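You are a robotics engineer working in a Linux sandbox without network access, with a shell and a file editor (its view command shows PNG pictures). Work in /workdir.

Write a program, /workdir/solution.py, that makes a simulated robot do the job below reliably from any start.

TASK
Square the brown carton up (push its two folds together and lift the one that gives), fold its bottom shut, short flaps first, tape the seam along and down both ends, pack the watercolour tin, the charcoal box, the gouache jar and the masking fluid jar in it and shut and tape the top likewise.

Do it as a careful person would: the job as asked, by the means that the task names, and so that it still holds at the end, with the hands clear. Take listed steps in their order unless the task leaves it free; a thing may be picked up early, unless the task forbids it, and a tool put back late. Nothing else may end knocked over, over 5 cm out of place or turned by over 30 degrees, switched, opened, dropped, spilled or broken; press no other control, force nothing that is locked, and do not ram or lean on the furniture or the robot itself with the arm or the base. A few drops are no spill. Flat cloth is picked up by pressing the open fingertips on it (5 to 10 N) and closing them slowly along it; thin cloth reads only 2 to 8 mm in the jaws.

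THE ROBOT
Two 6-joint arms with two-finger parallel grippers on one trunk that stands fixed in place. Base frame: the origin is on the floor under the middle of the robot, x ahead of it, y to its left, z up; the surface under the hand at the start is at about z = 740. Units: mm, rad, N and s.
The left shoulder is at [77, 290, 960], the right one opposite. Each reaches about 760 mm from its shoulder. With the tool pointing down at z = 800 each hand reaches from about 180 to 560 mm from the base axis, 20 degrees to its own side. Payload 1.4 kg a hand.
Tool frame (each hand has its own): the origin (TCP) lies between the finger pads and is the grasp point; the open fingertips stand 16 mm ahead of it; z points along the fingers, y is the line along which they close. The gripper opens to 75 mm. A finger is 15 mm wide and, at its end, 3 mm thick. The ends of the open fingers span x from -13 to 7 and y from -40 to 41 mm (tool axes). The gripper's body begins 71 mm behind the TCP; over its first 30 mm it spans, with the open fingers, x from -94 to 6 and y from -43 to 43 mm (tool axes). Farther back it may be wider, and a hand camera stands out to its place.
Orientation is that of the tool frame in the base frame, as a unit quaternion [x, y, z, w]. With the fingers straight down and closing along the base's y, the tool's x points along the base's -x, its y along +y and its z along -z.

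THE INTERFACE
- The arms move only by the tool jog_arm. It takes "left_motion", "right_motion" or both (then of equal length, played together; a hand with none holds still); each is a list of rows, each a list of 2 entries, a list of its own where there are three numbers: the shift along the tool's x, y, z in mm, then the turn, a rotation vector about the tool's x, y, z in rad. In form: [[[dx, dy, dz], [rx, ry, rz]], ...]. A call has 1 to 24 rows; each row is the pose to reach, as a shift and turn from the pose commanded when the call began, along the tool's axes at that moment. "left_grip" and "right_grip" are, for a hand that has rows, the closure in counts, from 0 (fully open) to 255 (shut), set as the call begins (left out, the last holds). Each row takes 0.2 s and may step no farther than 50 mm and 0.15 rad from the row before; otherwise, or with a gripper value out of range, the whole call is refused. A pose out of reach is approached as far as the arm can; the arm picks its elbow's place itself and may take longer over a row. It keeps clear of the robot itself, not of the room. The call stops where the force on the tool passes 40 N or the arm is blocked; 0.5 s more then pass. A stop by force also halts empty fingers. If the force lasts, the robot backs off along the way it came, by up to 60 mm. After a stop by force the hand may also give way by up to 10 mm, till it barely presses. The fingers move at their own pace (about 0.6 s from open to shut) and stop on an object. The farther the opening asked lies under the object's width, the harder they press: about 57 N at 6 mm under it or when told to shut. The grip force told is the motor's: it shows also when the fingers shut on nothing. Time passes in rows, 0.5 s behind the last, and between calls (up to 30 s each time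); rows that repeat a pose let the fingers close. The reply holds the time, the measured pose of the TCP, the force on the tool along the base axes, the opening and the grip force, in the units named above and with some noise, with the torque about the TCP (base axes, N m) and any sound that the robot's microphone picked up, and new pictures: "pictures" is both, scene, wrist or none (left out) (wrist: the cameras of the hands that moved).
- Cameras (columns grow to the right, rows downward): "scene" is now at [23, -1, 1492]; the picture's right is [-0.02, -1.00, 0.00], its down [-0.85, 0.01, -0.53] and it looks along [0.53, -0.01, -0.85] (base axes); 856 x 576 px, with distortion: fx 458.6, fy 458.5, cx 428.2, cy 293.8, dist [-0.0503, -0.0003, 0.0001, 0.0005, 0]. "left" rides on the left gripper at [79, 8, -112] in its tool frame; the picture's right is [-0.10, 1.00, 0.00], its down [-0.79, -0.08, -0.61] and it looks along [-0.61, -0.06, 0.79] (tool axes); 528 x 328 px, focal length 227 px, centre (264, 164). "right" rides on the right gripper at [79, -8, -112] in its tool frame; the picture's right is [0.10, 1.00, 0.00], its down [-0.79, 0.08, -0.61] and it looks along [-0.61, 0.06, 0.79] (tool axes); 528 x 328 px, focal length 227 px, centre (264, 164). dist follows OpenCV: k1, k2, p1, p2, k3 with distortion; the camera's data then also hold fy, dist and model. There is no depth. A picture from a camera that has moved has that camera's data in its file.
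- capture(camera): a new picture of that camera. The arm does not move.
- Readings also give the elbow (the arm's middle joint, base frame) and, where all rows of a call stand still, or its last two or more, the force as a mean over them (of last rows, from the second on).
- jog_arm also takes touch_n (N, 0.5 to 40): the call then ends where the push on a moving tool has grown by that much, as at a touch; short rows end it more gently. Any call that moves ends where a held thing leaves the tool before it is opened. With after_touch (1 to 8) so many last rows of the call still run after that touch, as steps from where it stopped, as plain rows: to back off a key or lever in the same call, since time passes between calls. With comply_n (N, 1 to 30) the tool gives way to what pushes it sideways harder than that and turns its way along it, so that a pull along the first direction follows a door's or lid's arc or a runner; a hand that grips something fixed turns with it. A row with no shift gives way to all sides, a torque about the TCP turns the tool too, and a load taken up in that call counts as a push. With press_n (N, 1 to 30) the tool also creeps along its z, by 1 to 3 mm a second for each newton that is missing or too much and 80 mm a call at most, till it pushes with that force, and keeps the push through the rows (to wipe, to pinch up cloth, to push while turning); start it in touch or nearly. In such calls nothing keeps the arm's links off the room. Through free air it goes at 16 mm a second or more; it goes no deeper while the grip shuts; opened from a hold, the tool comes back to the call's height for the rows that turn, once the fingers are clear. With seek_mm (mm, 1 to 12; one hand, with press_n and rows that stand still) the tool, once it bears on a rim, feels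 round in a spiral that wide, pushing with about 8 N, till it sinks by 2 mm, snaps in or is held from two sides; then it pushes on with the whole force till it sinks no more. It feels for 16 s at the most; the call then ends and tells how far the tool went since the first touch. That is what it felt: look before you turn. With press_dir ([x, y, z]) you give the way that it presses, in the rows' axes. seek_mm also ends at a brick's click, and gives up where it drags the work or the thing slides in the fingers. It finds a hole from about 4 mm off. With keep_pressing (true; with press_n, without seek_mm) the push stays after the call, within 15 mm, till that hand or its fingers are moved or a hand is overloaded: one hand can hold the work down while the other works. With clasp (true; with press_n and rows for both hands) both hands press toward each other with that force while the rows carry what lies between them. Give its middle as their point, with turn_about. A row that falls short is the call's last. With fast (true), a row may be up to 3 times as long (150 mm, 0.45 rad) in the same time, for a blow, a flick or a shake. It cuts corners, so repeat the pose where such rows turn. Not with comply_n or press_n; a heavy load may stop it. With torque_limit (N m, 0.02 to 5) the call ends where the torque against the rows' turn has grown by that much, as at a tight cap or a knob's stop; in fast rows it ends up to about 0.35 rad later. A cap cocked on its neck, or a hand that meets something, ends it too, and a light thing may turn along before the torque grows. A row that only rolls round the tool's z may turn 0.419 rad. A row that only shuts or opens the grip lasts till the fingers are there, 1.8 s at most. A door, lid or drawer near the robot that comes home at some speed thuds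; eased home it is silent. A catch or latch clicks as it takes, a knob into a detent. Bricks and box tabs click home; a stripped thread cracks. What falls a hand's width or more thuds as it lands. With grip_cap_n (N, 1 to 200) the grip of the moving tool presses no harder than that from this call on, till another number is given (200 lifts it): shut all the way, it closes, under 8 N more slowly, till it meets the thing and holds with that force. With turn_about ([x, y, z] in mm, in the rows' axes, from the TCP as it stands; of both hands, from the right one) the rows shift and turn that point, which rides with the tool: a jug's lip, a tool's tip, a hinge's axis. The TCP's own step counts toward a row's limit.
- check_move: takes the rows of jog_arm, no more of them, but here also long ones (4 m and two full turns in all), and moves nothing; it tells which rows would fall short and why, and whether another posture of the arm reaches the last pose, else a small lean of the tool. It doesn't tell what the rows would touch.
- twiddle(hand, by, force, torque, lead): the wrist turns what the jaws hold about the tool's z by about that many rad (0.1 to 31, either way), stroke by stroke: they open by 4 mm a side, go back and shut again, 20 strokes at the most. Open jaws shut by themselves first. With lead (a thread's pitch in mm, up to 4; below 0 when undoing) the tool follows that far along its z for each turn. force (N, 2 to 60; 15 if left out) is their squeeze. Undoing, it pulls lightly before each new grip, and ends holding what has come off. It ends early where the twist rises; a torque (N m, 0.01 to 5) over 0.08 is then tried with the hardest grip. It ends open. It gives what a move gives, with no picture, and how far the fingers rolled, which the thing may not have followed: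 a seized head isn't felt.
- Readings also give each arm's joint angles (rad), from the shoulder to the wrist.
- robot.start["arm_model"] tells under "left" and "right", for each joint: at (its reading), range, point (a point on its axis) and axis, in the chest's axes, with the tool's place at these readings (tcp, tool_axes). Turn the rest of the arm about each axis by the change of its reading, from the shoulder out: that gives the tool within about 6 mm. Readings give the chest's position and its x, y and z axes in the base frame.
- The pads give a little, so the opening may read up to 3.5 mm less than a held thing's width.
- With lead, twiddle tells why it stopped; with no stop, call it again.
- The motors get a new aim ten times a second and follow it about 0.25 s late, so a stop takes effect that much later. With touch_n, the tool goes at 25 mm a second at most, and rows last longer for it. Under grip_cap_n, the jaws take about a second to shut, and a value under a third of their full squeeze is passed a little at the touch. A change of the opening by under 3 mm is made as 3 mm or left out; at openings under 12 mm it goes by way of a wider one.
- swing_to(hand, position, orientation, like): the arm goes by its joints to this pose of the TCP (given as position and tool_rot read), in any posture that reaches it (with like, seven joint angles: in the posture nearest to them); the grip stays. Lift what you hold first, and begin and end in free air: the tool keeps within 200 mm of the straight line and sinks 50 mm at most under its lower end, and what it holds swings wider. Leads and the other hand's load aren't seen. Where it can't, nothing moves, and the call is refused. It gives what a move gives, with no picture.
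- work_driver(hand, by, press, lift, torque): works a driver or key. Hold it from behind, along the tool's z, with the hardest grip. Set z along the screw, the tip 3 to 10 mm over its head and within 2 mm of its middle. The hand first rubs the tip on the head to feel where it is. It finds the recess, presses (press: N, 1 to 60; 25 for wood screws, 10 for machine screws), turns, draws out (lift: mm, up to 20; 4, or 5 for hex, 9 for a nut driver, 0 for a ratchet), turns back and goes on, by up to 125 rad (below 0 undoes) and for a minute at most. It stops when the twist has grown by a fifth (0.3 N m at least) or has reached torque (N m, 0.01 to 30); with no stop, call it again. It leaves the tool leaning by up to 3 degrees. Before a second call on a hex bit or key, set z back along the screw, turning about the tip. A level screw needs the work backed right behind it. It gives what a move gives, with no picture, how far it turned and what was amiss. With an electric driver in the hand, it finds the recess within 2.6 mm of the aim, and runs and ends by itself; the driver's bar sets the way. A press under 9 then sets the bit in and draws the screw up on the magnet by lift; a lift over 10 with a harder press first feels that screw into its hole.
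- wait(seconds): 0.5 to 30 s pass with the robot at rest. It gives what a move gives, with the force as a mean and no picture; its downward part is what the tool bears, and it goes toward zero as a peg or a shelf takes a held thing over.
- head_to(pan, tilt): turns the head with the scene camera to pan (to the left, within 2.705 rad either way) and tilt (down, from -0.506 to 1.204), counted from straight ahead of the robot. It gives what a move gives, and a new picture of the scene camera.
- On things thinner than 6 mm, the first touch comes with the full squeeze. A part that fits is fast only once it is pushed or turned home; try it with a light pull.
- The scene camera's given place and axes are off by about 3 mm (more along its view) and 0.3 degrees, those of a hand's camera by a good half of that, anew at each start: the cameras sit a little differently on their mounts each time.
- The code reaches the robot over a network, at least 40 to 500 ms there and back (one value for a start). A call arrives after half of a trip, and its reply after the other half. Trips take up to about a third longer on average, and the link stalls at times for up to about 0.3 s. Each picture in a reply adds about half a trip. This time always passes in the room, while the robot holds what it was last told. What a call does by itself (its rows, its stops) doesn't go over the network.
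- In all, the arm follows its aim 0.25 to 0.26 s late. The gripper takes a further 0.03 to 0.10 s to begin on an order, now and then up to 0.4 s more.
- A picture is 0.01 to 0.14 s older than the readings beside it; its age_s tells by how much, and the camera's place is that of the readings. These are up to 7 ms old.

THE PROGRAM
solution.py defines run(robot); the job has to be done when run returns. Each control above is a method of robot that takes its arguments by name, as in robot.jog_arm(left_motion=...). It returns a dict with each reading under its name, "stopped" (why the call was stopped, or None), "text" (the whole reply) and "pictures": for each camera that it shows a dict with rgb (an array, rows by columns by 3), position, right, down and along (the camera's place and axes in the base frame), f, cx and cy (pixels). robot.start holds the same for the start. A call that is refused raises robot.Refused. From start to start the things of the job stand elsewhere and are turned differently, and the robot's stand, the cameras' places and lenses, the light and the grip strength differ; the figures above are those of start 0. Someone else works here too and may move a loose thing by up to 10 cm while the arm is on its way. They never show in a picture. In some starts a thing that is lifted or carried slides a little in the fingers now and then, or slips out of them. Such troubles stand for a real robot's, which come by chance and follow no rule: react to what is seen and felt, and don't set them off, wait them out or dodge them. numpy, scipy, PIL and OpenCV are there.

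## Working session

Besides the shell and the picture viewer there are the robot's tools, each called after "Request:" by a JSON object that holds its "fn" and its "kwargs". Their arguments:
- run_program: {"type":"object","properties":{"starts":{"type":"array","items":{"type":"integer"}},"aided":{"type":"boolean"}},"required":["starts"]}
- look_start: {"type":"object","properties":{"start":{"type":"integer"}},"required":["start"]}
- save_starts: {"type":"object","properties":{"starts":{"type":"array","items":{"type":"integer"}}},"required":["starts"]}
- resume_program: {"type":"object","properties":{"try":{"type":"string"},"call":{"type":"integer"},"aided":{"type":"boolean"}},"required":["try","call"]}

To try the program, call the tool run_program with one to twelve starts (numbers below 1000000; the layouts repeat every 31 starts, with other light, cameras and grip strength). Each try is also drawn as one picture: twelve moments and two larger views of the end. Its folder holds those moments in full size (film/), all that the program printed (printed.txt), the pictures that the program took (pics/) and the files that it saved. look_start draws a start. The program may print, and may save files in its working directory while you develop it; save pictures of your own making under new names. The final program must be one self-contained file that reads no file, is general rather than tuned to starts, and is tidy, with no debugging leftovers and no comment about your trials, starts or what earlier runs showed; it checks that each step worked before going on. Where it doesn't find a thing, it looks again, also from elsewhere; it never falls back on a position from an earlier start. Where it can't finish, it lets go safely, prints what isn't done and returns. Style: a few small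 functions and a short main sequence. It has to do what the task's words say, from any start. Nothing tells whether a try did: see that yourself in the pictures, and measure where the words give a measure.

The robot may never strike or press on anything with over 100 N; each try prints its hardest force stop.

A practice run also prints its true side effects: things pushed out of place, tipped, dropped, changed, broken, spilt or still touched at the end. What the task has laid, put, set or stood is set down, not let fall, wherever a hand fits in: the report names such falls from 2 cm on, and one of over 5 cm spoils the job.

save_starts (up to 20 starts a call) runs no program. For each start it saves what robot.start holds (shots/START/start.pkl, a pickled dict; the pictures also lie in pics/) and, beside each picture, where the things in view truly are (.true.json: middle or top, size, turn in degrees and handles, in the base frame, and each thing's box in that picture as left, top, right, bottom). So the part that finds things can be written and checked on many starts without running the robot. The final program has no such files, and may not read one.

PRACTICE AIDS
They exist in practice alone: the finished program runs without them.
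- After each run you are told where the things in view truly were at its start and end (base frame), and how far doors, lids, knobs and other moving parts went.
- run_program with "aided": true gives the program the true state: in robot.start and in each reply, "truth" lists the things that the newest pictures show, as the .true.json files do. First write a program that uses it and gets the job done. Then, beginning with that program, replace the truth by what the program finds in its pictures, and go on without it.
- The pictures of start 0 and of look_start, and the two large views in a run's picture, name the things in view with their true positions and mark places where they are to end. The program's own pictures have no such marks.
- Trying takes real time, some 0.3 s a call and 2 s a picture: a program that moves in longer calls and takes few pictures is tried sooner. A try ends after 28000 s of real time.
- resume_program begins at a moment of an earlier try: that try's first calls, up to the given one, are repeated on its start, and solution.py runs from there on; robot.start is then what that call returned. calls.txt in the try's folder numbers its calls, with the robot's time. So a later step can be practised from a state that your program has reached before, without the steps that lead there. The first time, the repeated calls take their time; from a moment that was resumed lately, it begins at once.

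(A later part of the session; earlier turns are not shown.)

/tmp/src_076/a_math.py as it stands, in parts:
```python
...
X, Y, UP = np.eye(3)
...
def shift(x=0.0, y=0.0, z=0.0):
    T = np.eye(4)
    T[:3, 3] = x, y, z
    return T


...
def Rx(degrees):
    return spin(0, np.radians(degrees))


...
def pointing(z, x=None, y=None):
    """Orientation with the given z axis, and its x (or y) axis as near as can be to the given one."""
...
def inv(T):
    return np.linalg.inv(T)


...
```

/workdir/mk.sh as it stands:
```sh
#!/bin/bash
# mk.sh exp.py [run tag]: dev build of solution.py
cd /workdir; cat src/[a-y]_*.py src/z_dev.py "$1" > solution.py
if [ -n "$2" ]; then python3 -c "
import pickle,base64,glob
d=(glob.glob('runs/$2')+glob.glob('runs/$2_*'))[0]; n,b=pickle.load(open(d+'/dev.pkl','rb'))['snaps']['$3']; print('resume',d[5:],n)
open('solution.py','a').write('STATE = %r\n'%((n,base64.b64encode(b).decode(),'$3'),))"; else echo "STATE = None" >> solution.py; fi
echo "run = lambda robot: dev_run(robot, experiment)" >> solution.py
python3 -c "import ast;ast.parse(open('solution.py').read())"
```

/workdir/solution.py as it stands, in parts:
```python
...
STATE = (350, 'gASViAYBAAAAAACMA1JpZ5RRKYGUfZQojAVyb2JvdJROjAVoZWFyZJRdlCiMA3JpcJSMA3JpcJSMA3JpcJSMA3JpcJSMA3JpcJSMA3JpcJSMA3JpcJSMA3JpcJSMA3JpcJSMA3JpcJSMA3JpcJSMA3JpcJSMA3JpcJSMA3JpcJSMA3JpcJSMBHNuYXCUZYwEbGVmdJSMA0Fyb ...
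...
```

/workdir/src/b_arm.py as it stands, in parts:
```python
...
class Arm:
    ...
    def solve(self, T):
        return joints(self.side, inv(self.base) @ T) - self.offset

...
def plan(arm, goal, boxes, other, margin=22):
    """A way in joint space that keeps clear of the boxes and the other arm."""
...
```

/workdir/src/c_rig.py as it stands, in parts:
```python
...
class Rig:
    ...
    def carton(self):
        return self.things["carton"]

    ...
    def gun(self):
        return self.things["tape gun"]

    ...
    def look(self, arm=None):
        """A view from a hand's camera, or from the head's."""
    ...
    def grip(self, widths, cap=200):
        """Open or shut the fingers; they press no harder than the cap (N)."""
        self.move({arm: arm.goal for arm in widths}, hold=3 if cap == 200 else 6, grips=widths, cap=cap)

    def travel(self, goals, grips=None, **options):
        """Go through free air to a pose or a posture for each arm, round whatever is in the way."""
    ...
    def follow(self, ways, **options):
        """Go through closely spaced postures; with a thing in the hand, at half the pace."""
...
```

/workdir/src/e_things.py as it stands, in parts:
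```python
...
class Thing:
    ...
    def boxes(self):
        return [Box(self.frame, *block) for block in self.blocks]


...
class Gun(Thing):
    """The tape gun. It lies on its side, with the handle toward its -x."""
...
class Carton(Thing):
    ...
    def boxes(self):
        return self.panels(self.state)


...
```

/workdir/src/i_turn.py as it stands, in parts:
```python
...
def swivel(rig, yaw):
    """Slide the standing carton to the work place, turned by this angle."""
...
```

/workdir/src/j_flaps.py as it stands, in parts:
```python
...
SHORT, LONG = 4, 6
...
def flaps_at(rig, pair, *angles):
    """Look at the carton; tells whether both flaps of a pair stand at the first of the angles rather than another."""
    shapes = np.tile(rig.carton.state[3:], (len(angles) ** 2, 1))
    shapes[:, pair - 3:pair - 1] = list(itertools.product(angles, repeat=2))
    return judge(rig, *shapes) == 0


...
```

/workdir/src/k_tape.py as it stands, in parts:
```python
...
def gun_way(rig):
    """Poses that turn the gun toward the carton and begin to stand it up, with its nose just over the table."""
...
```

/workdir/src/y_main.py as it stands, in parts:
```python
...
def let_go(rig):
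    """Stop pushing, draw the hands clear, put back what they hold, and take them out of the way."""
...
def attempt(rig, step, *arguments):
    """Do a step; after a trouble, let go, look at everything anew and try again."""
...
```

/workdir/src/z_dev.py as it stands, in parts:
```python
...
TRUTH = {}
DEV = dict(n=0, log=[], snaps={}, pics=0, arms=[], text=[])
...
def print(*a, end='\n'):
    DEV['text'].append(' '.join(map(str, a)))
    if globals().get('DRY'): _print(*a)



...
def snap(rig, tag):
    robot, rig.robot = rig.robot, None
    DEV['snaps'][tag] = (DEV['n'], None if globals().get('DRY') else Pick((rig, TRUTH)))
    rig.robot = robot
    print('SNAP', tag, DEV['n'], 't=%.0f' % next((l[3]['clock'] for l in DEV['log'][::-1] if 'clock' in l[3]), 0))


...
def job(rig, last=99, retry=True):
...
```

```bash
cd /workdir; cat > x/drop.py <<'E'
def gun_truth(rig, tag):
    rig.look()
    t = TRUTH.get('red tape gun', {})
    print('  GUN', tag, '#%d' % DEV['n'], t.get('centre'), t.get('yaw'), 'tilt', t.get('tilt'), 'model', rig.gun.state)


def experiment(rig):
    first = int(STATE[2]) if STATE else 0
    if first < 5:
        job(rig, 4)
    rnd = np.random.default_rng(int(abs(rig.gun.state[:2].sum()) * 10))
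    hand = rig.right
    if first <= 5:
        flaps_at(rig, LONG, 50, 90)
        swivel(rig, 53)
    for k in range(max(first, 100) - 100, 3):
        snap(rig, str(100 + k))
        print('STEP', 100 + k, 'take')
        attempt(rig, take_gun)
        top = rig.carton.top
        way = [hand.goal] + gun_way(rig)
        upright = top @ shift(0, -150, -30) @ Rx(10) @ pointing(-X, x=-UP) @ shift(*-Gun.ROLLER) @ hand.grasp
        s = (rnd.uniform(1, 2.2), rnd.uniform(2.2, 3.3), rnd.uniform(3.3, 4))[k]
        s = s * (len(way) - 1) / 3 if s < 3 else len(way) - 4 + s
        for T in way[1:int(s) + 1]:
            rig.travel({hand: T}, hold=0)
        nxt = (way + [upright])[int(s) + 1]
        q = plan(hand, hand.solve(nxt), rig.boxes(), rig.left)
        rig.follow({hand: q[:max(2, int(len(q) * (s % 1)))]})
        print('  drop at %.2f' % s, (hand.pose @ inv(hand.grasp))[:3, 3], 'z axis', (hand.pose @ inv(hand.grasp))[:3, 2])
        rig.grip({hand: 75})
        let_go(rig)
        gun_truth(rig, 'landed')
    snap(rig, '103')
    attempt(rig, return_gun)
    gun_truth(rig, 'end')
    print('DONE')
E
./mk.sh x/drop.py
```

```text
(no output)
```

Request:
{"fn": "run_program", "kwargs": {"starts": [213,212,214,216,209,3,7,9,13,16,18,21], "aided": true}}

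```text
start 213: the program ran to its end; ended at 526 s after 323 calls; force stops 0; side effects: kit gun on the floor; picture: runs/086_start213/film.png
truly, at the start (base frame, mm): brown carton middle [511.0, -28.0, 742.0], turned -99.0 degrees; watercolour tin middle [401.0, 261.0, 751.0], turned 52.0 degrees; brown carton inside top [467.0, -21.0, 813.0], turned -99.0 degrees; charcoal box middle [662.0, 229.0, 753.0], turned -99.0 degrees; gouache jar middle [543.0, 241.0, 761.0], turned -160.0 degrees; masking fluid jar middle [499.0, 330.0, 761.0], turned 160.0 degrees; brown carton front bottom flap middle [426.0, -15.0, 742.0], turned to 0.0 degrees (shut 90.0, open 0.0); brown carton left bottom flap middle [434.0, 15.0, 748.0], turned to 0.0 degrees (shut 90.0, open 0.0); brown carton back bottom flap middle [405.0, -153.0, 751.0], turned to 0.0 degrees (shut 90.0, open 0.0); brown carton left wall middle [516.0, 2.0, 748.0], turned to 2.0 degrees (shut 90.0, open 0.0); brown carton back wall middle [490.0, -166.0, 751.0], turned to 178.0 degrees (shut 90.0, open 0.0); brown carton left top flap middle [597.0, -10.0, 748.0], turned to 0.0 degrees (shut 90.0, open 0.0); brown carton front top flap middle [597.0, -41.0, 742.0], turned to 0.0 degrees (shut 90.0, open 0.0); brown carton back top flap middle [576.0, -179.0, 751.0], turned to 0.0 degrees (shut 90.0, open 0.0)
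truly, at the end (base frame, mm): brown carton middle [361.0, -103.0, 861.0], turned -34.0 degrees; charcoal box middle [662.0, 229.0, 753.0], turned -99.0 degrees; gouache jar middle [543.0, 241.0, 761.0], turned -160.0 degrees; frame side middle [422.0, -654.0, 827.0], turned -90.0 degrees; frame side middle [422.0, -721.0, 827.0], turned 90.0 degrees; wooden holder middle [422.0, -687.0, 753.0], turned -90.0 degrees; glazing sheet middle [575.0, -680.0, 808.0], turned -90.0 degrees
truly, parts that move: brown carton front bottom flap turns from 90 (shut) to 0 (open) degrees: 0 at the start, 0 to 90.3 on the way, 48.9 at the end; brown carton left bottom flap turns from 90 (shut) to 0 (open) degrees: 0 at the start, 0 to 162.7 on the way, 89.5 at the end; brown carton back bottom flap turns from 90 (shut) to 0 (open) degrees: 0 at the start, 0 to 90.3 on the way, 48.3 at the end; brown carton left wall turns from 90 (shut) to 0 (open) degrees: 2 at the start, 2 to 135 on the way, 87.2 at the end; brown carton back wall turns from 90 (shut) to 0 (open) degrees: 178 at the start, 45 to 178 on the way, 92.8 at the end; brown carton left top flap turns from 90 (shut) to 0 (open) degrees: 0 at the start, 0 to 2.5 on the way, 1.1 at the end; brown carton front top flap turns from 90 (shut) to 0 (open) degrees: 0 at the start, -1.3 to 3.9 on the way, 0.4 at the end; brown carton back top flap turns from 90 (shut) to 0 (open) degrees: 0 at the start, 0 to 4.7 on the way, 0.9 at the end
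ERR Trouble("the tape gun can't be found") ['experiment:2211', 'attempt:1994', 'take_gun:1738', 'approach:910', 'find:895'] cpu 35

start 212: the program ran to its end; ended at 796 s after 437 calls; force stops 0; side effects: none; picture: runs/086_start212/film.png
truly, at the start (base frame, mm): watercolour tin middle [426.0, 112.0, 751.0], turned 55.0 degrees; brown carton inside top [481.0, -69.0, 813.0], turned -121.0 degrees; charcoal box middle [302.0, 169.0, 753.0], turned -164.0 degrees; gouache jar middle [584.0, 148.0, 761.0], turned -58.0 degrees; masking fluid jar middle [407.0, 220.0, 761.0], turned 148.0 degrees; brown carton back bottom flap middle [374.0, -168.0, 751.0], turned to 0.0 degrees (shut 90.0, open 0.0); brown carton right bottom flap middle [362.0, -196.0, 744.0], turned to -0.0 degrees (shut 90.0, open 0.0); brown carton back wall middle [449.0, -212.0, 751.0], turned to 178.0 degrees (shut 90.0, open 0.0); brown carton front bottom flap middle [445.0, -48.0, 742.0], turned to 0.0 degrees (shut 90.0, open 0.0); brown carton left bottom flap middle [464.0, -24.0, 748.0], turned to 0.0 degrees (shut 90.0, open 0.0); brown carton back top flap middle [523.0, -256.0, 751.0], turned to 0.0 degrees (shut 90.0, open 0.0); brown carton left wall middle [535.0, -66.0, 748.0], turned to 2.0 degrees (shut 90.0, open 0.0); brown carton front top flap middle [594.0, -136.0, 742.0], turned to 0.0 degrees (shut 90.0, open 0.0); brown carton left top flap middle [606.0, -108.0, 748.0], turned to 0.0 degrees (shut 90.0, open 0.0); red tape gun middle [444.0, -459.0, 769.0], turned 1.0 degrees
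truly, at the end (base frame, mm): brown carton inside top [405.0, -47.0, 906.0], turned -35.0 degrees; charcoal box middle [302.0, 173.0, 753.0], turned -164.0 degrees; frame side middle [372.0, -704.0, 827.0], turned -90.0 degrees; frame side middle [372.0, -771.0, 827.0], turned 90.0 degrees; wooden holder middle [372.0, -737.0, 753.0], turned -90.0 degrees; glazing sheet middle [525.0, -730.0, 808.0], turned -90.0 degrees; small picture middle [585.0, -730.0, 808.0], turned -90.0 degrees; slotted stand middle [557.0, -730.0, 754.0], turned -90.0 degrees
truly, parts that move: brown carton back bottom flap turns from 90 (shut) to 0 (open) degrees: 0 at the start, 0 to 90.4 on the way, 49.1 at the end; brown carton right bottom flap turns from 90 (shut) to 0 (open) degrees: -0 at the start, -0 to 163.3 on the way, 89.5 at the end; brown carton back wall turns from 90 (shut) to 0 (open) degrees: 178 at the start, 45 to 178 on the way, 92.8 at the end; brown carton front bottom flap turns from 90 (shut) to 0 (open) degrees: 0 at the start, 0 to 90.4 on the way, 50.4 at the end; brown carton left bottom flap turns from 90 (shut) to 0 (open) degrees: 0 at the start, -0.3 to 163.4 on the way, 90.5 at the end; brown carton back top flap turns from 90 (shut) to 0 (open) degrees: 0 at the start, 0 to 1.4 on the way, 1.4 at the end; brown carton left wall turns from 90 (shut) to 0 (open) degrees: 2 at the start, 2 to 135 on the way, 87.2 at the end; brown carton front top flap turns from 90 (shut) to 0 (open) degrees: 0 at the start, -1.6 to 4.1 on the way, 0.1 at the end
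ERR Trouble("the tape gun can't be found") ['experiment:2227', 'attempt:1994', 'return_gun:1873', 'find:895'] cpu 48

start 214: the program ran to its end; ended at 690 s after 409 calls; force stops 0; side effects: none; picture: runs/086_start214/film.png
truly, at the start (base frame, mm): watercolour tin middle [405.0, 167.0, 751.0], turned -110.0 degrees; brown carton inside top [318.0, -32.0, 813.0], turned -113.0 degrees; charcoal box middle [283.0, 213.0, 753.0], turned -156.0 degrees; gouache jar middle [521.0, 62.0, 761.0], turned 105.0 degrees; masking fluid jar middle [554.0, 148.0, 761.0], turned 13.0 degrees; brown carton back bottom flap middle [226.0, -145.0, 751.0], turned to 0.0 degrees (shut 90.0, open 0.0); brown carton front bottom flap middle [279.0, -16.0, 742.0], turned to 0.0 degrees (shut 90.0, open 0.0); brown carton back wall middle [305.0, -178.0, 751.0], turned to 178.0 degrees (shut 90.0, open 0.0); brown carton left bottom flap middle [294.0, 10.0, 748.0], turned to 0.0 degrees (shut 90.0, open 0.0); brown carton left wall middle [371.0, -21.0, 748.0], turned to 2.0 degrees (shut 90.0, open 0.0); brown carton back top flap middle [385.0, -212.0, 751.0], turned to 0.0 degrees (shut 90.0, open 0.0); brown carton front top flap middle [439.0, -82.0, 742.0], turned to 0.0 degrees (shut 90.0, open 0.0); brown carton left top flap middle [447.0, -53.0, 748.0], turned to 0.0 degrees (shut 90.0, open 0.0)
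truly, at the end (base frame, mm): brown carton inside top [409.0, -60.0, 906.0], turned -35.0 degrees; frame side middle [322.0, -704.0, 827.0], turned -90.0 degrees; frame side middle [322.0, -771.0, 827.0], turned 90.0 degrees; wooden holder middle [322.0, -737.0, 753.0], turned -90.0 degrees; glazing sheet middle [475.0, -730.0, 808.0], turned -90.0 degrees; small picture middle [535.0, -730.0, 808.0], turned -90.0 degrees; slotted stand middle [507.0, -730.0, 754.0], turned -90.0 degrees
truly, parts that move: brown carton back bottom flap turns from 90 (shut) to 0 (open) degrees: 0 at the start, 0 to 90.3 on the way, 49.6 at the end; brown carton front bottom flap turns from 90 (shut) to 0 (open) degrees: 0 at the start, 0 to 90.3 on the way, 48.7 at the end; brown carton back wall turns from 90 (shut) to 0 (open) degrees: 178 at the start, 45 to 178 on the way, 92.8 at the end; brown carton left bottom flap turns from 90 (shut) to 0 (open) degrees: 0 at the start, 0 to 161.6 on the way, 89.4 at the end; brown carton left wall turns from 90 (shut) to 0 (open) degrees: 2 at the start, 2 to 135 on the way, 87.2 at the end; brown carton back top flap turns from 90 (shut) to 0 (open) degrees: 0 at the start, 0 to 4.4 on the way, 1.1 at the end; brown carton front top flap turns from 90 (shut) to 0 (open) degrees: 0 at the start, -1.5 to 2.5 on the way, 0.3 at the end; brown carton left top flap turns from 90 (shut) to 0 (open) degrees: 0 at the start, 0 to 1.1 on the way, 1 at the end
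ERR Trouble("the tape gun can't be found") ['experiment:2227', 'attempt:1994', 'return_gun:1873', 'find:895'] cpu 45

start 216: the program ran to its end; ended at 566 s after 365 calls; force stops 0; side effects: none; picture: runs/086_start216/film.png
truly, at the start (base frame, mm): brown carton middle [552.0, -204.0, 742.0], turned -106.0 degrees; watercolour tin middle [428.0, 28.0, 751.0], turned -4.0 degrees; brown carton inside top [509.0, -192.0, 813.0], turned -106.0 degrees; charcoal box middle [635.0, 84.0, 753.0], turned 107.0 degrees; gouache jar middle [531.0, 120.0, 761.0], turned 71.0 degrees; masking fluid jar middle [642.0, -19.0, 761.0], turned -164.0 degrees; brown carton back bottom flap middle [430.0, -315.0, 751.0], turned to 0.0 degrees (shut 90.0, open 0.0); brown carton front bottom flap middle [469.0, -181.0, 742.0], turned to 0.0 degrees (shut 90.0, open 0.0); brown carton left bottom flap middle [481.0, -153.0, 748.0], turned to 0.0 degrees (shut 90.0, open 0.0); brown carton back wall middle [513.0, -339.0, 751.0], turned to 178.0 degrees (shut 90.0, open 0.0); brown carton left wall middle [560.0, -175.0, 748.0], turned to 2.0 degrees (shut 90.0, open 0.0); brown carton back top flap middle [596.0, -363.0, 751.0], turned to 0.0 degrees (shut 90.0, open 0.0); brown carton front top flap middle [635.0, -228.0, 742.0], turned to 0.0 degrees (shut 90.0, open 0.0); brown carton left top flap middle [639.0, -198.0, 748.0], turned to 0.0 degrees (shut 90.0, open 0.0)
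truly, at the end (base frame, mm): brown carton middle [374.0, -187.0, 861.0], turned -34.0 degrees; charcoal box middle [635.0, 84.0, 753.0], turned 107.0 degrees; gouache jar middle [531.0, 120.0, 761.0], turned 71.0 degrees; masking fluid jar middle [642.0, -19.0, 761.0], turned -164.0 degrees; frame side middle [472.0, -804.0, 827.0], turned -90.0 degrees; red tape gun middle [555.0, -400.0, 789.0], turned -111.0 degrees; frame side middle [472.0, -871.0, 827.0], turned 90.0 degrees; wooden holder middle [472.0, -837.0, 753.0], turned -90.0 degrees
truly, parts that move: brown carton back bottom flap turns from 90 (shut) to 0 (open) degrees: 0 at the start, 0 to 90.3 on the way, 47.8 at the end; brown carton front bottom flap turns from 90 (shut) to 0 (open) degrees: 0 at the start, -0.1 to 90.3 on the way, 48.1 at the end; brown carton left bottom flap turns from 90 (shut) to 0 (open) degrees: 0 at the start, 0 to 164.4 on the way, 90 at the end; brown carton back wall turns from 90 (shut) to 0 (open) degrees: 178 at the start, 45 to 178 on the way, 92.8 at the end; brown carton left wall turns from 90 (shut) to 0 (open) degrees: 2 at the start, 2 to 135 on the way, 87.2 at the end; brown carton back top flap turns from 90 (shut) to 0 (open) degrees: 0 at the start, 0 to 1.6 on the way, 1.1 at the end; brown carton front top flap turns from 90 (shut) to 0 (open) degrees: 0 at the start, -3.7 to 0.1 on the way, -0.3 at the end; brown carton left top flap turns from 90 (shut) to 0 (open) degrees: 0 at the start, -2.1 to 1.1 on the way, -1 at the end
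ERR Trouble("the tape gun can't be found") ['experiment:2211', 'attempt:1994', 'take_gun:1738', 'approach:910', 'find:895'] cpu 37

start 209: the program ran to its end; ended at 672 s after 366 calls; force stops 0; side effects: kit gun on the floor; picture: runs/086_start209/film.png
truly, at the start (base frame, mm): watercolour tin middle [421.0, 26.0, 751.0], turned -104.0 degrees; brown carton inside top [476.0, -145.0, 813.0], turned -109.0 degrees; charcoal box middle [434.0, 170.0, 753.0], turned -88.0 degrees; gouache jar middle [537.0, 68.0, 761.0], turned -62.0 degrees; masking fluid jar middle [549.0, 199.0, 761.0], turned 154.0 degrees; brown carton front bottom flap middle [437.0, -132.0, 742.0], turned to 0.0 degrees (shut 90.0, open 0.0); brown carton left bottom flap middle [450.0, -104.0, 748.0], turned to 0.0 degrees (shut 90.0, open 0.0); brown carton back bottom flap middle [391.0, -264.0, 751.0], turned to 0.0 degrees (shut 90.0, open 0.0); brown carton right bottom flap middle [385.0, -294.0, 744.0], turned to -0.0 degrees (shut 90.0, open 0.0); brown carton left wall middle [528.0, -131.0, 748.0], turned to 2.0 degrees (shut 90.0, open 0.0); brown carton back wall middle [472.0, -292.0, 751.0], turned to 178.0 degrees (shut 90.0, open 0.0); brown carton left top flap middle [606.0, -158.0, 748.0], turned to 0.0 degrees (shut 90.0, open 0.0); brown carton front top flap middle [600.0, -188.0, 742.0], turned to 0.0 degrees (shut 90.0, open 0.0); brown carton back top flap middle [554.0, -320.0, 751.0], turned to 0.0 degrees (shut 90.0, open 0.0)
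truly, at the end (base frame, mm): brown carton middle [373.0, -182.0, 861.0], turned -34.0 degrees; watercolour tin middle [658.0, 193.0, 751.0], turned -105.0 degrees; gouache jar middle [565.0, 115.0, 761.0], turned -64.0 degrees; frame side middle [472.0, -754.0, 827.0], turned -90.0 degrees; frame side middle [472.0, -821.0, 827.0], turned 90.0 degrees; wooden holder middle [472.0, -788.0, 753.0], turned -90.0 degrees
truly, parts that move: brown carton front bottom flap turns from 90 (shut) to 0 (open) degrees: 0 at the start, -2.3 to 90.4 on the way, 51.5 at the end; brown carton left bottom flap turns from 90 (shut) to 0 (open) degrees: 0 at the start, 0 to 163.4 on the way, 93.2 at the end; brown carton back bottom flap turns from 90 (shut) to 0 (open) degrees: 0 at the start, -2.9 to 90.4 on the way, 49.6 at the end; brown carton right bottom flap turns from 90 (shut) to 0 (open) degrees: -0 at the start, -0 to 162.7 on the way, 89.7 at the end; brown carton left wall turns from 90 (shut) to 0 (open) degrees: 2 at the start, 2 to 135 on the way, 87.2 at the end; brown carton back wall turns from 90 (shut) to 0 (open) degrees: 178 at the start, 45 to 178 on the way, 92.8 at the end; brown carton left top flap turns from 90 (shut) to 0 (open) degrees: 0 at the start, 0 to 2.8 on the way, 0.9 at the end; brown carton front top flap turns from 90 (shut) to 0 (open) degrees: 0 at the start, -2.2 to 5 on the way, 0.7 at the end
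ERR Trouble("the tape gun can't be found") ['experiment:2211', 'attempt:1994', 'take_gun:1738', 'approach:910', 'find:895'] cpu 40

start 3: the program ran to its end; ended at 668 s after 382 calls; force stops 0; side effects: none; picture: runs/086_start3/film.png
truly, at the start (base frame, mm): brown carton middle [334.0, -238.0, 742.0], turned -86.0 degrees; watercolour tin middle [335.0, -62.0, 751.0], turned -63.0 degrees; brown carton inside top [290.0, -241.0, 813.0], turned -86.0 degrees; charcoal box middle [326.0, 83.0, 753.0], turned 130.0 degrees; gouache jar middle [553.0, 99.0, 761.0], turned 163.0 degrees; masking fluid jar middle [517.0, -80.0, 761.0], turned -9.0 degrees; brown carton left bottom flap middle [250.0, -214.0, 748.0], turned to 0.0 degrees (shut 90.0, open 0.0); brown carton front bottom flap middle [248.0, -244.0, 742.0], turned to 0.0 degrees (shut 90.0, open 0.0); brown carton left wall middle [332.0, -208.0, 748.0], turned to 2.0 degrees (shut 90.0, open 0.0); brown carton back bottom flap middle [258.0, -384.0, 751.0], turned to 0.0 degrees (shut 90.0, open 0.0); brown carton back wall middle [344.0, -378.0, 751.0], turned to 178.0 degrees (shut 90.0, open 0.0); brown carton left top flap middle [414.0, -203.0, 748.0], turned to 0.0 degrees (shut 90.0, open 0.0); brown carton front top flap middle [420.0, -233.0, 742.0], turned to 0.0 degrees (shut 90.0, open 0.0); brown carton back top flap middle [430.0, -372.0, 751.0], turned to 0.0 degrees (shut 90.0, open 0.0); carton leaflet middle [686.0, -213.0, 873.0], turned -96.0 degrees
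truly, at the end (base frame, mm): brown carton middle [368.0, -189.0, 861.0], turned -34.0 degrees; charcoal box middle [326.0, 83.0, 753.0], turned 130.0 degrees; gouache jar middle [553.0, 99.0, 761.0], turned 163.0 degrees; frame side middle [372.0, -854.0, 827.0], turned -90.0 degrees; frame side middle [372.0, -921.0, 827.0], turned 90.0 degrees; wooden holder middle [372.0, -888.0, 753.0], turned -90.0 degrees
truly, parts that move: brown carton left bottom flap turns from 90 (shut) to 0 (open) degrees: 0 at the start, 0 to 163.7 on the way, 90.9 at the end; brown carton front bottom flap turns from 90 (shut) to 0 (open) degrees: 0 at the start, 0 to 90.4 on the way, 50.2 at the end; brown carton left wall turns from 90 (shut) to 0 (open) degrees: 2 at the start, 2 to 135 on the way, 87.2 at the end; brown carton back bottom flap turns from 90 (shut) to 0 (open) degrees: 0 at the start, 0 to 90.3 on the way, 48.9 at the end; brown carton back wall turns from 90 (shut) to 0 (open) degrees: 178 at the start, 45 to 178 on the way, 92.8 at the end; brown carton left top flap turns from 90 (shut) to 0 (open) degrees: 0 at the start, 0 to 0.3 on the way, 0.3 at the end; brown carton front top flap turns from 90 (shut) to 0 (open) degrees: 0 at the start, -1.5 to 4.1 on the way, 0.2 at the end; brown carton back top flap turns from 90 (shut) to 0 (open) degrees: 0 at the start, 0 to 1.7 on the way, 1.7 at the end
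ERR Trouble("the tape gun can't be found") ['experiment:2227', 'attempt:1994', 'return_gun:1873', 'find:895'] cpu 39

start 7: the program ran to its end; ended at 867 s after 426 calls; force stops 0; side effects: none; picture: runs/086_start7/film.png
truly, at the start (base frame, mm): watercolour tin middle [401.0, -51.0, 751.0], turned -63.0 degrees; brown carton inside top [344.0, -230.0, 813.0], turned -98.0 degrees; charcoal box middle [334.0, 54.0, 753.0], turned 101.0 degrees; gouache jar middle [620.0, 69.0, 761.0], turned -119.0 degrees; masking fluid jar middle [539.0, 11.0, 761.0], turned 151.0 degrees; brown carton left bottom flap middle [311.0, -195.0, 748.0], turned to 0.0 degrees (shut 90.0, open 0.0); brown carton front bottom flap middle [302.0, -224.0, 742.0], turned to 0.0 degrees (shut 90.0, open 0.0); brown carton back bottom flap middle [282.0, -363.0, 751.0], turned to 0.0 degrees (shut 90.0, open 0.0); brown carton left wall middle [392.0, -207.0, 748.0], turned to 2.0 degrees (shut 90.0, open 0.0); brown carton back wall middle [367.0, -375.0, 751.0], turned to 178.0 degrees (shut 90.0, open 0.0); brown carton left top flap middle [474.0, -219.0, 748.0], turned to 0.0 degrees (shut 90.0, open 0.0); brown carton front top flap middle [473.0, -249.0, 742.0], turned to 0.0 degrees (shut 90.0, open 0.0); brown carton back top flap middle [453.0, -388.0, 751.0], turned to 0.0 degrees (shut 90.0, open 0.0)
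truly, at the end (base frame, mm): brown carton middle [364.0, -188.0, 861.0], turned -35.0 degrees; watercolour tin middle [474.0, 106.0, 751.0], turned -85.0 degrees; brown carton inside top [405.0, -129.0, 906.0], turned -35.0 degrees; charcoal box middle [335.0, 107.0, 753.0], turned 101.0 degrees; masking fluid jar middle [539.0, 11.0, 761.0], turned 151.0 degrees; frame side middle [372.0, -854.0, 827.0], turned -90.0 degrees; frame side middle [372.0, -921.0, 827.0], turned 90.0 degrees; wooden holder middle [372.0, -888.0, 753.0], turned -90.0 degrees
truly, parts that move: brown carton left bottom flap turns from 90 (shut) to 0 (open) degrees: 0 at the start, 0 to 163.1 on the way, 92.3 at the end; brown carton front bottom flap turns from 90 (shut) to 0 (open) degrees: 0 at the start, 0 to 90.4 on the way, 49.9 at the end; brown carton back bottom flap turns from 90 (shut) to 0 (open) degrees: 0 at the start, 0 to 90.4 on the way, 49.2 at the end; brown carton left wall turns from 90 (shut) to 0 (open) degrees: 2 at the start, 2 to 135 on the way, 87.2 at the end; brown carton back wall turns from 90 (shut) to 0 (open) degrees: 178 at the start, 45 to 178 on the way, 92.8 at the end; brown carton left top flap turns from 90 (shut) to 0 (open) degrees: 0 at the start, 0 to 1 on the way, 0.9 at the end; brown carton front top flap turns from 90 (shut) to 0 (open) degrees: 0 at the start, -1 to 2.4 on the way, 0.2 at the end; brown carton back top flap turns from 90 (shut) to 0 (open) degrees: 0 at the start, 0 to 2.4 on the way, 1 at the end
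ERR Trouble("the tape gun can't be found") ['experiment:2227', 'attempt:1994', 'return_gun:1873', 'find:895'] cpu 44

start 9: the program ran to its end; ended at 724 s after 412 calls; force stops 0; side effects: none; picture: runs/086_start9/film.png
truly, at the start (base frame, mm): brown carton middle [527.0, -119.0, 742.0], turned -112.0 degrees; watercolour tin middle [431.0, 147.0, 751.0], turned -105.0 degrees; brown carton inside top [486.0, -102.0, 813.0], turned -112.0 degrees; charcoal box middle [539.0, 268.0, 753.0], turned 90.0 degrees; gouache jar middle [560.0, 110.0, 761.0], turned -83.0 degrees; masking fluid jar middle [566.0, 188.0, 761.0], turned 133.0 degrees; brown carton back bottom flap middle [394.0, -215.0, 751.0], turned to 0.0 degrees (shut 90.0, open 0.0); brown carton front bottom flap middle [448.0, -86.0, 742.0], turned to 0.0 degrees (shut 90.0, open 0.0); brown carton back wall middle [474.0, -248.0, 751.0], turned to 178.0 degrees (shut 90.0, open 0.0); brown carton left bottom flap middle [463.0, -60.0, 748.0], turned to 0.0 degrees (shut 90.0, open 0.0); brown carton left wall middle [539.0, -91.0, 748.0], turned to 2.0 degrees (shut 90.0, open 0.0); brown carton back top flap middle [554.0, -281.0, 751.0], turned to 0.0 degrees (shut 90.0, open 0.0); brown carton front top flap middle [607.0, -152.0, 742.0], turned to 0.0 degrees (shut 90.0, open 0.0); brown carton left top flap middle [615.0, -123.0, 748.0], turned to 0.0 degrees (shut 90.0, open 0.0); red tape gun middle [475.0, -470.0, 769.0], turned 10.0 degrees
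truly, at the end (base frame, mm): gouache jar middle [560.0, 110.0, 761.0], turned -83.0 degrees; frame side middle [422.0, -704.0, 827.0], turned -90.0 degrees; frame side middle [422.0, -771.0, 827.0], turned 90.0 degrees; wooden holder middle [422.0, -737.0, 753.0], turned -90.0 degrees; glazing sheet middle [575.0, -730.0, 808.0], turned -90.0 degrees
truly, parts that move: brown carton back bottom flap turns from 90 (shut) to 0 (open) degrees: 0 at the start, 0 to 90.3 on the way, 47.5 at the end; brown carton front bottom flap turns from 90 (shut) to 0 (open) degrees: 0 at the start, 0 to 90.3 on the way, 49.6 at the end; brown carton back wall turns from 90 (shut) to 0 (open) degrees: 178 at the start, 45 to 178 on the way, 91.6 at the end; brown carton left bottom flap turns from 90 (shut) to 0 (open) degrees: 0 at the start, 0 to 163.3 on the way, 89.9 at the end; brown carton left wall turns from 90 (shut) to 0 (open) degrees: 2 at the start, 2 to 135 on the way, 88.4 at the end; brown carton back top flap turns from 90 (shut) to 0 (open) degrees: 0 at the start, 0 to 4 on the way, 1 at the end; brown carton front top flap turns from 90 (shut) to 0 (open) degrees: 0 at the start, -1.3 to 2.5 on the way, 0.2 at the end; brown carton left top flap turns from 90 (shut) to 0 (open) degrees: 0 at the start, 0 to 1.6 on the way, 1.2 at the end
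ERR Trouble("the tape gun can't be found") ['experiment:2227', 'attempt:1994', 'return_gun:1873', 'find:895'] cpu 44

start 13: the program ran to its end; ended at 711 s after 440 calls; force stops 0; side effects: none; picture: runs/086_start13/film.png
truly, at the start (base frame, mm): watercolour tin middle [296.0, -10.0, 751.0], turned 78.0 degrees; brown carton inside top [337.0, -180.0, 813.0], turned -90.0 degrees; charcoal box middle [373.0, 98.0, 753.0], turned -140.0 degrees; gouache jar middle [426.0, -14.0, 761.0], turned 150.0 degrees; masking fluid jar middle [534.0, 46.0, 761.0], turned -113.0 degrees; brown carton back wall middle [382.0, -320.0, 751.0], turned to 178.0 degrees (shut 90.0, open 0.0); brown carton back bottom flap middle [296.0, -320.0, 751.0], turned to 0.0 degrees (shut 90.0, open 0.0); brown carton back top flap middle [468.0, -320.0, 751.0], turned to 0.0 degrees (shut 90.0, open 0.0); brown carton front bottom flap middle [296.0, -180.0, 742.0], turned to 0.0 degrees (shut 90.0, open 0.0); brown carton left wall middle [382.0, -150.0, 748.0], turned to 2.0 degrees (shut 90.0, open 0.0); brown carton left bottom flap middle [300.0, -150.0, 748.0], turned to 0.0 degrees (shut 90.0, open 0.0); brown carton front top flap middle [468.0, -180.0, 742.0], turned to 0.0 degrees (shut 90.0, open 0.0); brown carton left top flap middle [464.0, -150.0, 748.0], turned to 0.0 degrees (shut 90.0, open 0.0); red tape gun middle [416.0, -566.0, 769.0], turned 10.0 degrees; carton leaflet middle [716.0, -250.0, 873.0], turned -90.0 degrees
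truly, at the end (base frame, mm): brown carton middle [368.0, -186.0, 861.0], turned -36.0 degrees; frame side middle [322.0, -804.0, 827.0], turned -90.0 degrees; frame side middle [322.0, -871.0, 827.0], turned 90.0 degrees; wooden holder middle [322.0, -837.0, 753.0], turned -90.0 degrees; red tape gun middle [543.0, -420.0, 767.0], turned -106.0 degrees; glazing sheet middle [475.0, -830.0, 808.0], turned -90.0 degrees; brown carton front bottom flap middle [384.0, -164.0, 935.0], turned to 50.3 degrees (shut 90.0, open 0.0); small picture middle [535.0, -830.0, 808.0], turned -90.0 degrees
truly, parts that move: brown carton back wall turns from 90 (shut) to 0 (open) degrees: 178 at the start, 45 to 178 on the way, 91.6 at the end; brown carton back bottom flap turns from 90 (shut) to 0 (open) degrees: 0 at the start, -1.7 to 90.3 on the way, 48.2 at the end; brown carton back top flap turns from 90 (shut) to 0 (open) degrees: 0 at the start, -0.1 to 1.4 on the way, 0.9 at the end; brown carton front bottom flap turns from 90 (shut) to 0 (open) degrees: 0 at the start, -2.1 to 90.4 on the way, 50.3 at the end; brown carton left wall turns from 90 (shut) to 0 (open) degrees: 2 at the start, 2 to 135 on the way, 88.4 at the end; brown carton left bottom flap turns from 90 (shut) to 0 (open) degrees: 0 at the start, 0 to 164.2 on the way, 90.9 at the end; brown carton front top flap turns from 90 (shut) to 0 (open) degrees: 0 at the start, -1.8 to 5.7 on the way, 0.6 at the end; brown carton left top flap turns from 90 (shut) to 0 (open) degrees: 0 at the start, 0 to 1.1 on the way, 1 at the end
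ERR Trouble("the tape gun can't be found") ['experiment:2227', 'attempt:1994', 'return_gun:1873', 'find:895'] cpu 50

start 16: the program ran to its end; ended at 509 s after 282 calls; force stops 0; side effects: kit carton is still touched; picture: runs/086_start16/film.png
truly, at the start (base frame, mm): brown carton middle [496.0, -183.0, 742.0], turned -72.0 degrees; watercolour tin middle [490.0, -14.0, 751.0], turned 95.0 degrees; brown carton inside top [454.0, -197.0, 813.0], turned -72.0 degrees; charcoal box middle [480.0, 101.0, 753.0], turned -146.0 degrees; gouache jar middle [584.0, 68.0, 761.0], turned -14.0 degrees; masking fluid jar middle [687.0, 111.0, 761.0], turned -32.0 degrees; brown carton left bottom flap middle [409.0, -181.0, 748.0], turned to 0.0 degrees (shut 90.0, open 0.0); brown carton front bottom flap middle [415.0, -210.0, 742.0], turned to 0.0 degrees (shut 90.0, open 0.0); brown carton left wall middle [487.0, -154.0, 748.0], turned to 2.0 degrees (shut 90.0, open 0.0); brown carton back bottom flap middle [459.0, -343.0, 751.0], turned to 0.0 degrees (shut 90.0, open 0.0); brown carton back wall middle [541.0, -316.0, 751.0], turned to 178.0 degrees (shut 90.0, open 0.0); brown carton left top flap middle [565.0, -128.0, 748.0], turned to 0.0 degrees (shut 90.0, open 0.0); brown carton front top flap middle [578.0, -156.0, 742.0], turned to 0.0 degrees (shut 90.0, open 0.0); brown carton back top flap middle [623.0, -288.0, 751.0], turned to 0.0 degrees (shut 90.0, open 0.0)
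truly, at the end (base frame, mm): brown carton middle [241.0, -62.0, 835.0], turned -135.0 degrees; frame side middle [472.0, -804.0, 827.0], turned -90.0 degrees; frame side middle [472.0, -871.0, 827.0], turned 90.0 degrees; wooden holder middle [472.0, -837.0, 753.0], turned -90.0 degrees; brown carton back bottom flap middle [304.0, -160.0, 941.0], turned to 17.8 degrees (shut 90.0, open 0.0)
truly, parts that move: brown carton left bottom flap turns from 90 (shut) to 0 (open) degrees: 0 at the start, 0 to 164.4 on the way, 89.9 at the end; brown carton front bottom flap turns from 90 (shut) to 0 (open) degrees: 0 at the start, 0 to 60.1 on the way, 27.6 at the end; brown carton left wall turns from 90 (shut) to 0 (open) degrees: 2 at the start, 2 to 135 on the way, 87.2 at the end; brown carton back bottom flap turns from 90 (shut) to 0 (open) degrees: 0 at the start, 0 to 39 on the way, 17.8 at the end; brown carton back wall turns from 90 (shut) to 0 (open) degrees: 178 at the start, 45 to 178 on the way, 92.8 at the end; brown carton left top flap turns from 90 (shut) to 0 (open) degrees: 0 at the start, -0.2 to 5.7 on the way, 1 at the end; brown carton front top flap turns from 90 (shut) to 0 (open) degrees: 0 at the start, -3.1 to 0.8 on the way, -1.1 at the end; brown carton back top flap turns from 90 (shut) to 0 (open) degrees: 0 at the start, -12 to 1.5 on the way, 0.3 at the end
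ERR Trouble("the carton can't be found") ['experiment:2202', 'job:2189', 'attempt:1994', 'fold_long_flaps:1649', 'flaps_at:1565', 'judge:878', 'find:895'] cpu 34

start 18: the program ran to its end; ended at 658 s after 417 calls; force stops 1, the hardest at 40 N; side effects: none; picture: runs/086_start18/film.png
truly, at the start (base frame, mm): watercolour tin middle [519.0, 40.0, 751.0], turned 143.0 degrees; brown carton inside top [472.0, -197.0, 813.0], turned -109.0 degrees; charcoal box middle [413.0, 44.0, 753.0], turned 3.0 degrees; gouache jar middle [636.0, 61.0, 761.0], turned 46.0 degrees; masking fluid jar middle [615.0, 139.0, 761.0], turned 103.0 degrees; brown carton front bottom flap middle [432.0, -183.0, 742.0], turned to 0.0 degrees (shut 90.0, open 0.0); brown carton left bottom flap middle [446.0, -156.0, 748.0], turned to 0.0 degrees (shut 90.0, open 0.0); brown carton back bottom flap middle [387.0, -316.0, 751.0], turned to 0.0 degrees (shut 90.0, open 0.0); brown carton left wall middle [524.0, -183.0, 748.0], turned to 2.0 degrees (shut 90.0, open 0.0); brown carton back wall middle [468.0, -344.0, 751.0], turned to 178.0 degrees (shut 90.0, open 0.0); brown carton left top flap middle [602.0, -210.0, 748.0], turned to 0.0 degrees (shut 90.0, open 0.0); brown carton front top flap middle [596.0, -239.0, 742.0], turned to 0.0 degrees (shut 90.0, open 0.0); brown carton back top flap middle [550.0, -372.0, 751.0], turned to 0.0 degrees (shut 90.0, open 0.0)
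truly, at the end (base frame, mm): brown carton middle [367.0, -184.0, 861.0], turned -35.0 degrees; watercolour tin middle [513.0, 117.0, 751.0], turned 99.0 degrees; gouache jar middle [636.0, 61.0, 761.0], turned 46.0 degrees; masking fluid jar middle [615.0, 139.0, 761.0], turned 103.0 degrees; frame side middle [472.0, -804.0, 827.0], turned -90.0 degrees; frame side middle [472.0, -871.0, 827.0], turned 90.0 degrees; wooden holder middle [472.0, -837.0, 753.0], turned -90.0 degrees
truly, parts that move: brown carton front bottom flap turns from 90 (shut) to 0 (open) degrees: 0 at the start, 0 to 90.4 on the way, 48.1 at the end; brown carton left bottom flap turns from 90 (shut) to 0 (open) degrees: 0 at the start, 0 to 163.3 on the way, 88.7 at the end; brown carton back bottom flap turns from 90 (shut) to 0 (open) degrees: 0 at the start, 0 to 90.3 on the way, 48.1 at the end; brown carton left wall turns from 90 (shut) to 0 (open) degrees: 2 at the start, 2 to 135 on the way, 87.2 at the end; brown carton back wall turns from 90 (shut) to 0 (open) degrees: 178 at the start, 45 to 178 on the way, 92.8 at the end; brown carton left top flap turns from 90 (shut) to 0 (open) degrees: 0 at the start, -1.8 to 1.1 on the way, -1 at the end; brown carton front top flap turns from 90 (shut) to 0 (open) degrees: 0 at the start, -2.3 to 0.1 on the way, -0.4 at the end; brown carton back top flap turns from 90 (shut) to 0 (open) degrees: 0 at the start, 0 to 4.3 on the way, 0.8 at the end
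DONE cpu 46

start 21: the program ran to its end; ended at 941 s after 467 calls; force stops 0; side effects: none; picture: runs/086_start21/film.png
truly, at the start (base frame, mm): watercolour tin middle [463.0, 86.0, 751.0], turned -104.0 degrees; brown carton inside top [465.0, -111.0, 813.0], turned -94.0 degrees; charcoal box middle [330.0, 95.0, 753.0], turned 14.0 degrees; gouache jar middle [623.0, 57.0, 761.0], turned -134.0 degrees; masking fluid jar middle [468.0, 174.0, 761.0], turned -171.0 degrees; brown carton back bottom flap middle [414.0, -248.0, 751.0], turned to 0.0 degrees (shut 90.0, open 0.0); brown carton front bottom flap middle [423.0, -108.0, 742.0], turned to 0.0 degrees (shut 90.0, open 0.0); brown carton left bottom flap middle [429.0, -79.0, 748.0], turned to 0.0 degrees (shut 90.0, open 0.0); brown carton back wall middle [500.0, -254.0, 751.0], turned to 178.0 degrees (shut 90.0, open 0.0); brown carton left wall middle [511.0, -84.0, 748.0], turned to 2.0 degrees (shut 90.0, open 0.0); brown carton back top flap middle [586.0, -260.0, 751.0], turned to 0.0 degrees (shut 90.0, open 0.0); brown carton front top flap middle [596.0, -120.0, 742.0], turned to 0.0 degrees (shut 90.0, open 0.0); brown carton left top flap middle [594.0, -90.0, 748.0], turned to 0.0 degrees (shut 90.0, open 0.0); red tape gun middle [486.0, -451.0, 769.0], turned 28.0 degrees
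truly, at the end (base frame, mm): brown carton middle [509.0, -114.0, 742.0], turned -94.0 degrees; watercolour tin middle [449.0, 109.0, 751.0], turned -124.0 degrees; brown carton inside top [465.0, -111.0, 813.0], turned -94.0 degrees; charcoal box middle [577.0, 193.0, 753.0], turned 13.0 degrees; gouache jar middle [623.0, 57.0, 761.0], turned -134.0 degrees; brown carton left bottom flap middle [429.0, -79.0, 748.0], turned to 0.0 degrees (shut 90.0, open 0.0); brown carton left wall middle [511.0, -84.0, 748.0], turned to 2.0 degrees (shut 90.0, open 0.0); brown carton front bottom flap middle [423.0, -108.0, 742.0], turned to 0.0 degrees (shut 90.0, open 0.0); brown carton left top flap middle [594.0, -90.0, 748.0], turned to 0.0 degrees (shut 90.0, open 0.0); brown carton front top flap middle [596.0, -120.0, 742.0], turned to 0.0 degrees (shut 90.0, open 0.0); frame side middle [372.0, -754.0, 827.0], turned -90.0 degrees; frame side middle [372.0, -821.0, 827.0], turned 90.0 degrees; wooden holder middle [372.0, -788.0, 753.0], turned -90.0 degrees; brown carton back bottom flap middle [414.0, -248.0, 751.0], turned to 0.0 degrees (shut 90.0, open 0.0); brown carton back wall middle [500.0, -254.0, 751.0], turned to 178.0 degrees (shut 90.0, open 0.0); brown carton back top flap middle [586.0, -260.0, 751.0], turned to 0.0 degrees (shut 90.0, open 0.0)
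truly, parts that move: brown carton back bottom flap turns from 90 (shut) to 0 (open) degrees: 0 at the start, 0 to 0 on the way, 0 at the end; brown carton front bottom flap turns from 90 (shut) to 0 (open) degrees: 0 at the start, 0 to 0 on the way, 0 at the end; brown carton left bottom flap turns from 90 (shut) to 0 (open) degrees: 0 at the start, 0 to 0 on the way, 0 at the end; brown carton back wall turns from 90 (shut) to 0 (open) degrees: 178 at the start, 178 to 178 on the way, 178 at the end; brown carton left wall turns from 90 (shut) to 0 (open) degrees: 2 at the start, 2 to 2 on the way, 2 at the end; brown carton back top flap turns from 90 (shut) to 0 (open) degrees: 0 at the start, 0 to 0 on the way, 0 at the end; brown carton front top flap turns from 90 (shut) to 0 (open) degrees: 0 at the start, 0 to 0 on the way, 0 at the end; brown carton left top flap turns from 90 (shut) to 0 (open) degrees: 0 at the start, 0 to 0 on the way, 0 at the end
ERR Trouble('no hand can move the watercolour tin') ['experiment:2202', 'job:2189', 'attempt:1994', 'square_up:1426', 'place_flat:1351', 'clear:1206', 'attempt:1994', 'move_thing:1171', 'approach:903' cpu 224
```

```bash
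cd /workdir; for s in 213 212 214 216 209 3 7 9 13 18; do echo == $s; grep -E "^STEP 10|Trouble|GUN|drop at" runs/086_start$s/log.txt | grep -v -E "^ERR|^STEP" | cut -c1-130 | uniq -c | sed 's/^ *//; s/model.*//' ; done
```

```text
== 213
1   drop at 1.81 [ 399.2 -407.8  834.1] z axis [-0.4  0.2  0.9]
1   GUN landed #204 [414.0, -388.0, 769.0] 157.0 tilt 0 
1   drop at 2.32 [ 377.6 -434.6  852.9] z axis [-0.5 -0.1  0.8]
1   GUN landed #247 [357.0, -436.0, 877.0] -178.0 tilt 33 
4 Trouble: the tape gun can't be found.
== 212
1   drop at 1.34 [ 423.8 -446.9  811.3] z axis [-0.2  0.2  0.9]
1   GUN landed #258 [442.0, -436.0, 769.0] 123.0 tilt 0 
1   drop at 3.12 [ 441.3 -441.3  880.3] z axis [-0.5 -0.6  0.6]
1   GUN landed #303 [465.0, -367.0, 769.0] -134.0 tilt 0 
1   drop at 3.58 [ 565.7 -316.3  928.6] z axis [-0.6 -0.7  0.3]
1   GUN landed #349 [572.0, -252.0, 789.0] -136.0 tilt 90 
4 Trouble: the tape gun can't be found.
== 214
1   drop at 1.60 [ 376.6 -476.2  826.1] z axis [-0.3  0.3  0.9]
1   GUN landed #234 [403.0, -467.0, 769.0] 122.0 tilt 0 
1   drop at 2.34 [ 416.9 -454.8  850.6] z axis [-0.5 -0.1  0.8]
1   GUN landed #276 [450.0, -432.0, 769.0] -162.0 tilt 0 
1   drop at 3.38 [ 512.4 -387.9  901.5] z axis [-0.6 -0.6  0.5]
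1   GUN landed #321 [558.0, -340.0, 789.0] -95.0 tilt 90 
4 Trouble: the tape gun can't be found.
== 216
1   drop at 2.09 [ 445.7 -518.9  846. ] z axis [-0.5 -0.   0.8]
1   GUN landed #240 [446.0, -516.0, 769.0] 176.0 tilt 0 
1   drop at 3.30 [ 507.3 -467.7  889.6] z axis [-0.5 -0.6  0.6]
1   GUN landed #285 [556.0, -399.0, 789.0] -113.0 tilt 90 
4 Trouble: the tape gun can't be found.
== 209
1   drop at 1.34 [ 425.3 -513.9  811.1] z axis [-0.2  0.3  0.9]
1   GUN landed #247 [446.0, -506.0, 769.0] 117.0 tilt 0 
1   drop at 2.42 [ 416.4 -517.4  852.5] z axis [-0.5 -0.2  0.8]
1   GUN landed #290 [403.0, -517.0, 872.0] -166.0 tilt 37 
4 Trouble: the tape gun can't be found.
== 3
1   drop at 0.58 [ 437.1 -574.3  806.8] z axis [-0.3  0.3  0.9]
1   GUN landed #228 [462.0, -568.0, 769.0] 101.0 tilt 0 
1   drop at 2.52 [ 369.6 -519.9  855.5] z axis [-0.5 -0.3  0.8]
1   GUN landed #273 [371.0, -483.0, 769.0] -146.0 tilt 0 
1   drop at 3.57 [ 533.5 -389.3  928.1] z axis [-0.6 -0.7  0.4]
1   GUN landed #298 [537.0, -279.0, 789.0] -100.0 tilt 90 
4 Trouble: the tape gun can't be found.
== 7
1   drop at 1.79 [ 441.  -512.4  834.1] z axis [-0.5  0.1  0.9]
1   GUN landed #252 [451.0, -497.0, 769.0] 169.0 tilt 0 
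1   drop at 2.49 [ 439.9 -514.9  853.7] z axis [-0.5 -0.3  0.8]
1   GUN landed #295 [482.0, -480.0, 769.0] -160.0 tilt 0 
1   drop at 3.67 [ 582.6 -356.5  934.3] z axis [-0.6 -0.7  0.3]
1   GUN landed #342 [564.0, -272.0, 789.0] -134.0 tilt 90 
4 Trouble: the tape gun can't be found.
== 9
1   drop at 2.20 [ 436.7 -435.5  848.6] z axis [-0.5 -0.   0.8]
1   GUN landed #229 [456.0, -395.0, 769.0] -157.0 tilt 0 
1   drop at 2.65 [ 436.2 -434.7  860.6] z axis [-0.5 -0.4  0.8]
1   GUN landed #273 [444.0, -381.0, 769.0] -143.0 tilt 0 
1   drop at 3.97 [ 600.9 -179.5  994.2] z axis [-0.6 -0.8  0.1]
1   GUN landed #320 [691.0, -286.0, 789.0] 132.0 tilt 90 
4 Trouble: the tape gun can't be found.
== 13
1   drop at 1.43 [ 407.3 -561.2  817.5] z axis [-0.2  0.3  0.9]
1   GUN landed #266 [414.0, -561.0, 769.0] 115.0 tilt 0 
1   drop at 2.26 [ 420.5 -513.9  848.8] z axis [-0.5 -0.1  0.8]
1   GUN landed #308 [455.0, -473.0, 769.0] -166.0 tilt 0 
1   drop at 3.54 [ 550.9 -412.1  917.6] z axis [-0.6 -0.7  0.4]
1   GUN landed #356 [543.0, -420.0, 767.0] -106.0 tilt 176 
4 Trouble: the tape gun can't be found.
== 18
1 Trouble: a move ended early: stopped in row 11 (right hand): the force on the tool passed its limit at 40 N (the readings are from
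1   drop at 1.14 [ 444.7 -525.4  804.8] z axis [-0.1  0.3  1. ]
1   GUN landed #269 [447.0, -523.0, 769.0] 111.0 tilt 0 
1   drop at 2.41 [ 436.9 -515.7  849.6] z axis [-0.5 -0.2  0.8]
1   GUN landed #311 [409.0, -497.0, 769.0] -134.0 tilt 0 
1   drop at 3.32 [ 476.8 -462.   896. ] z axis [-0.5 -0.6  0.5]
1   GUN landed #336 [425.0, -349.0, 769.0] -126.0 tilt 0 
1 Trouble: the tape gun doesn't come down on the table.
1   GUN end #415 [642.0, -588.0, 769.0] 5.0 tilt 0 
```

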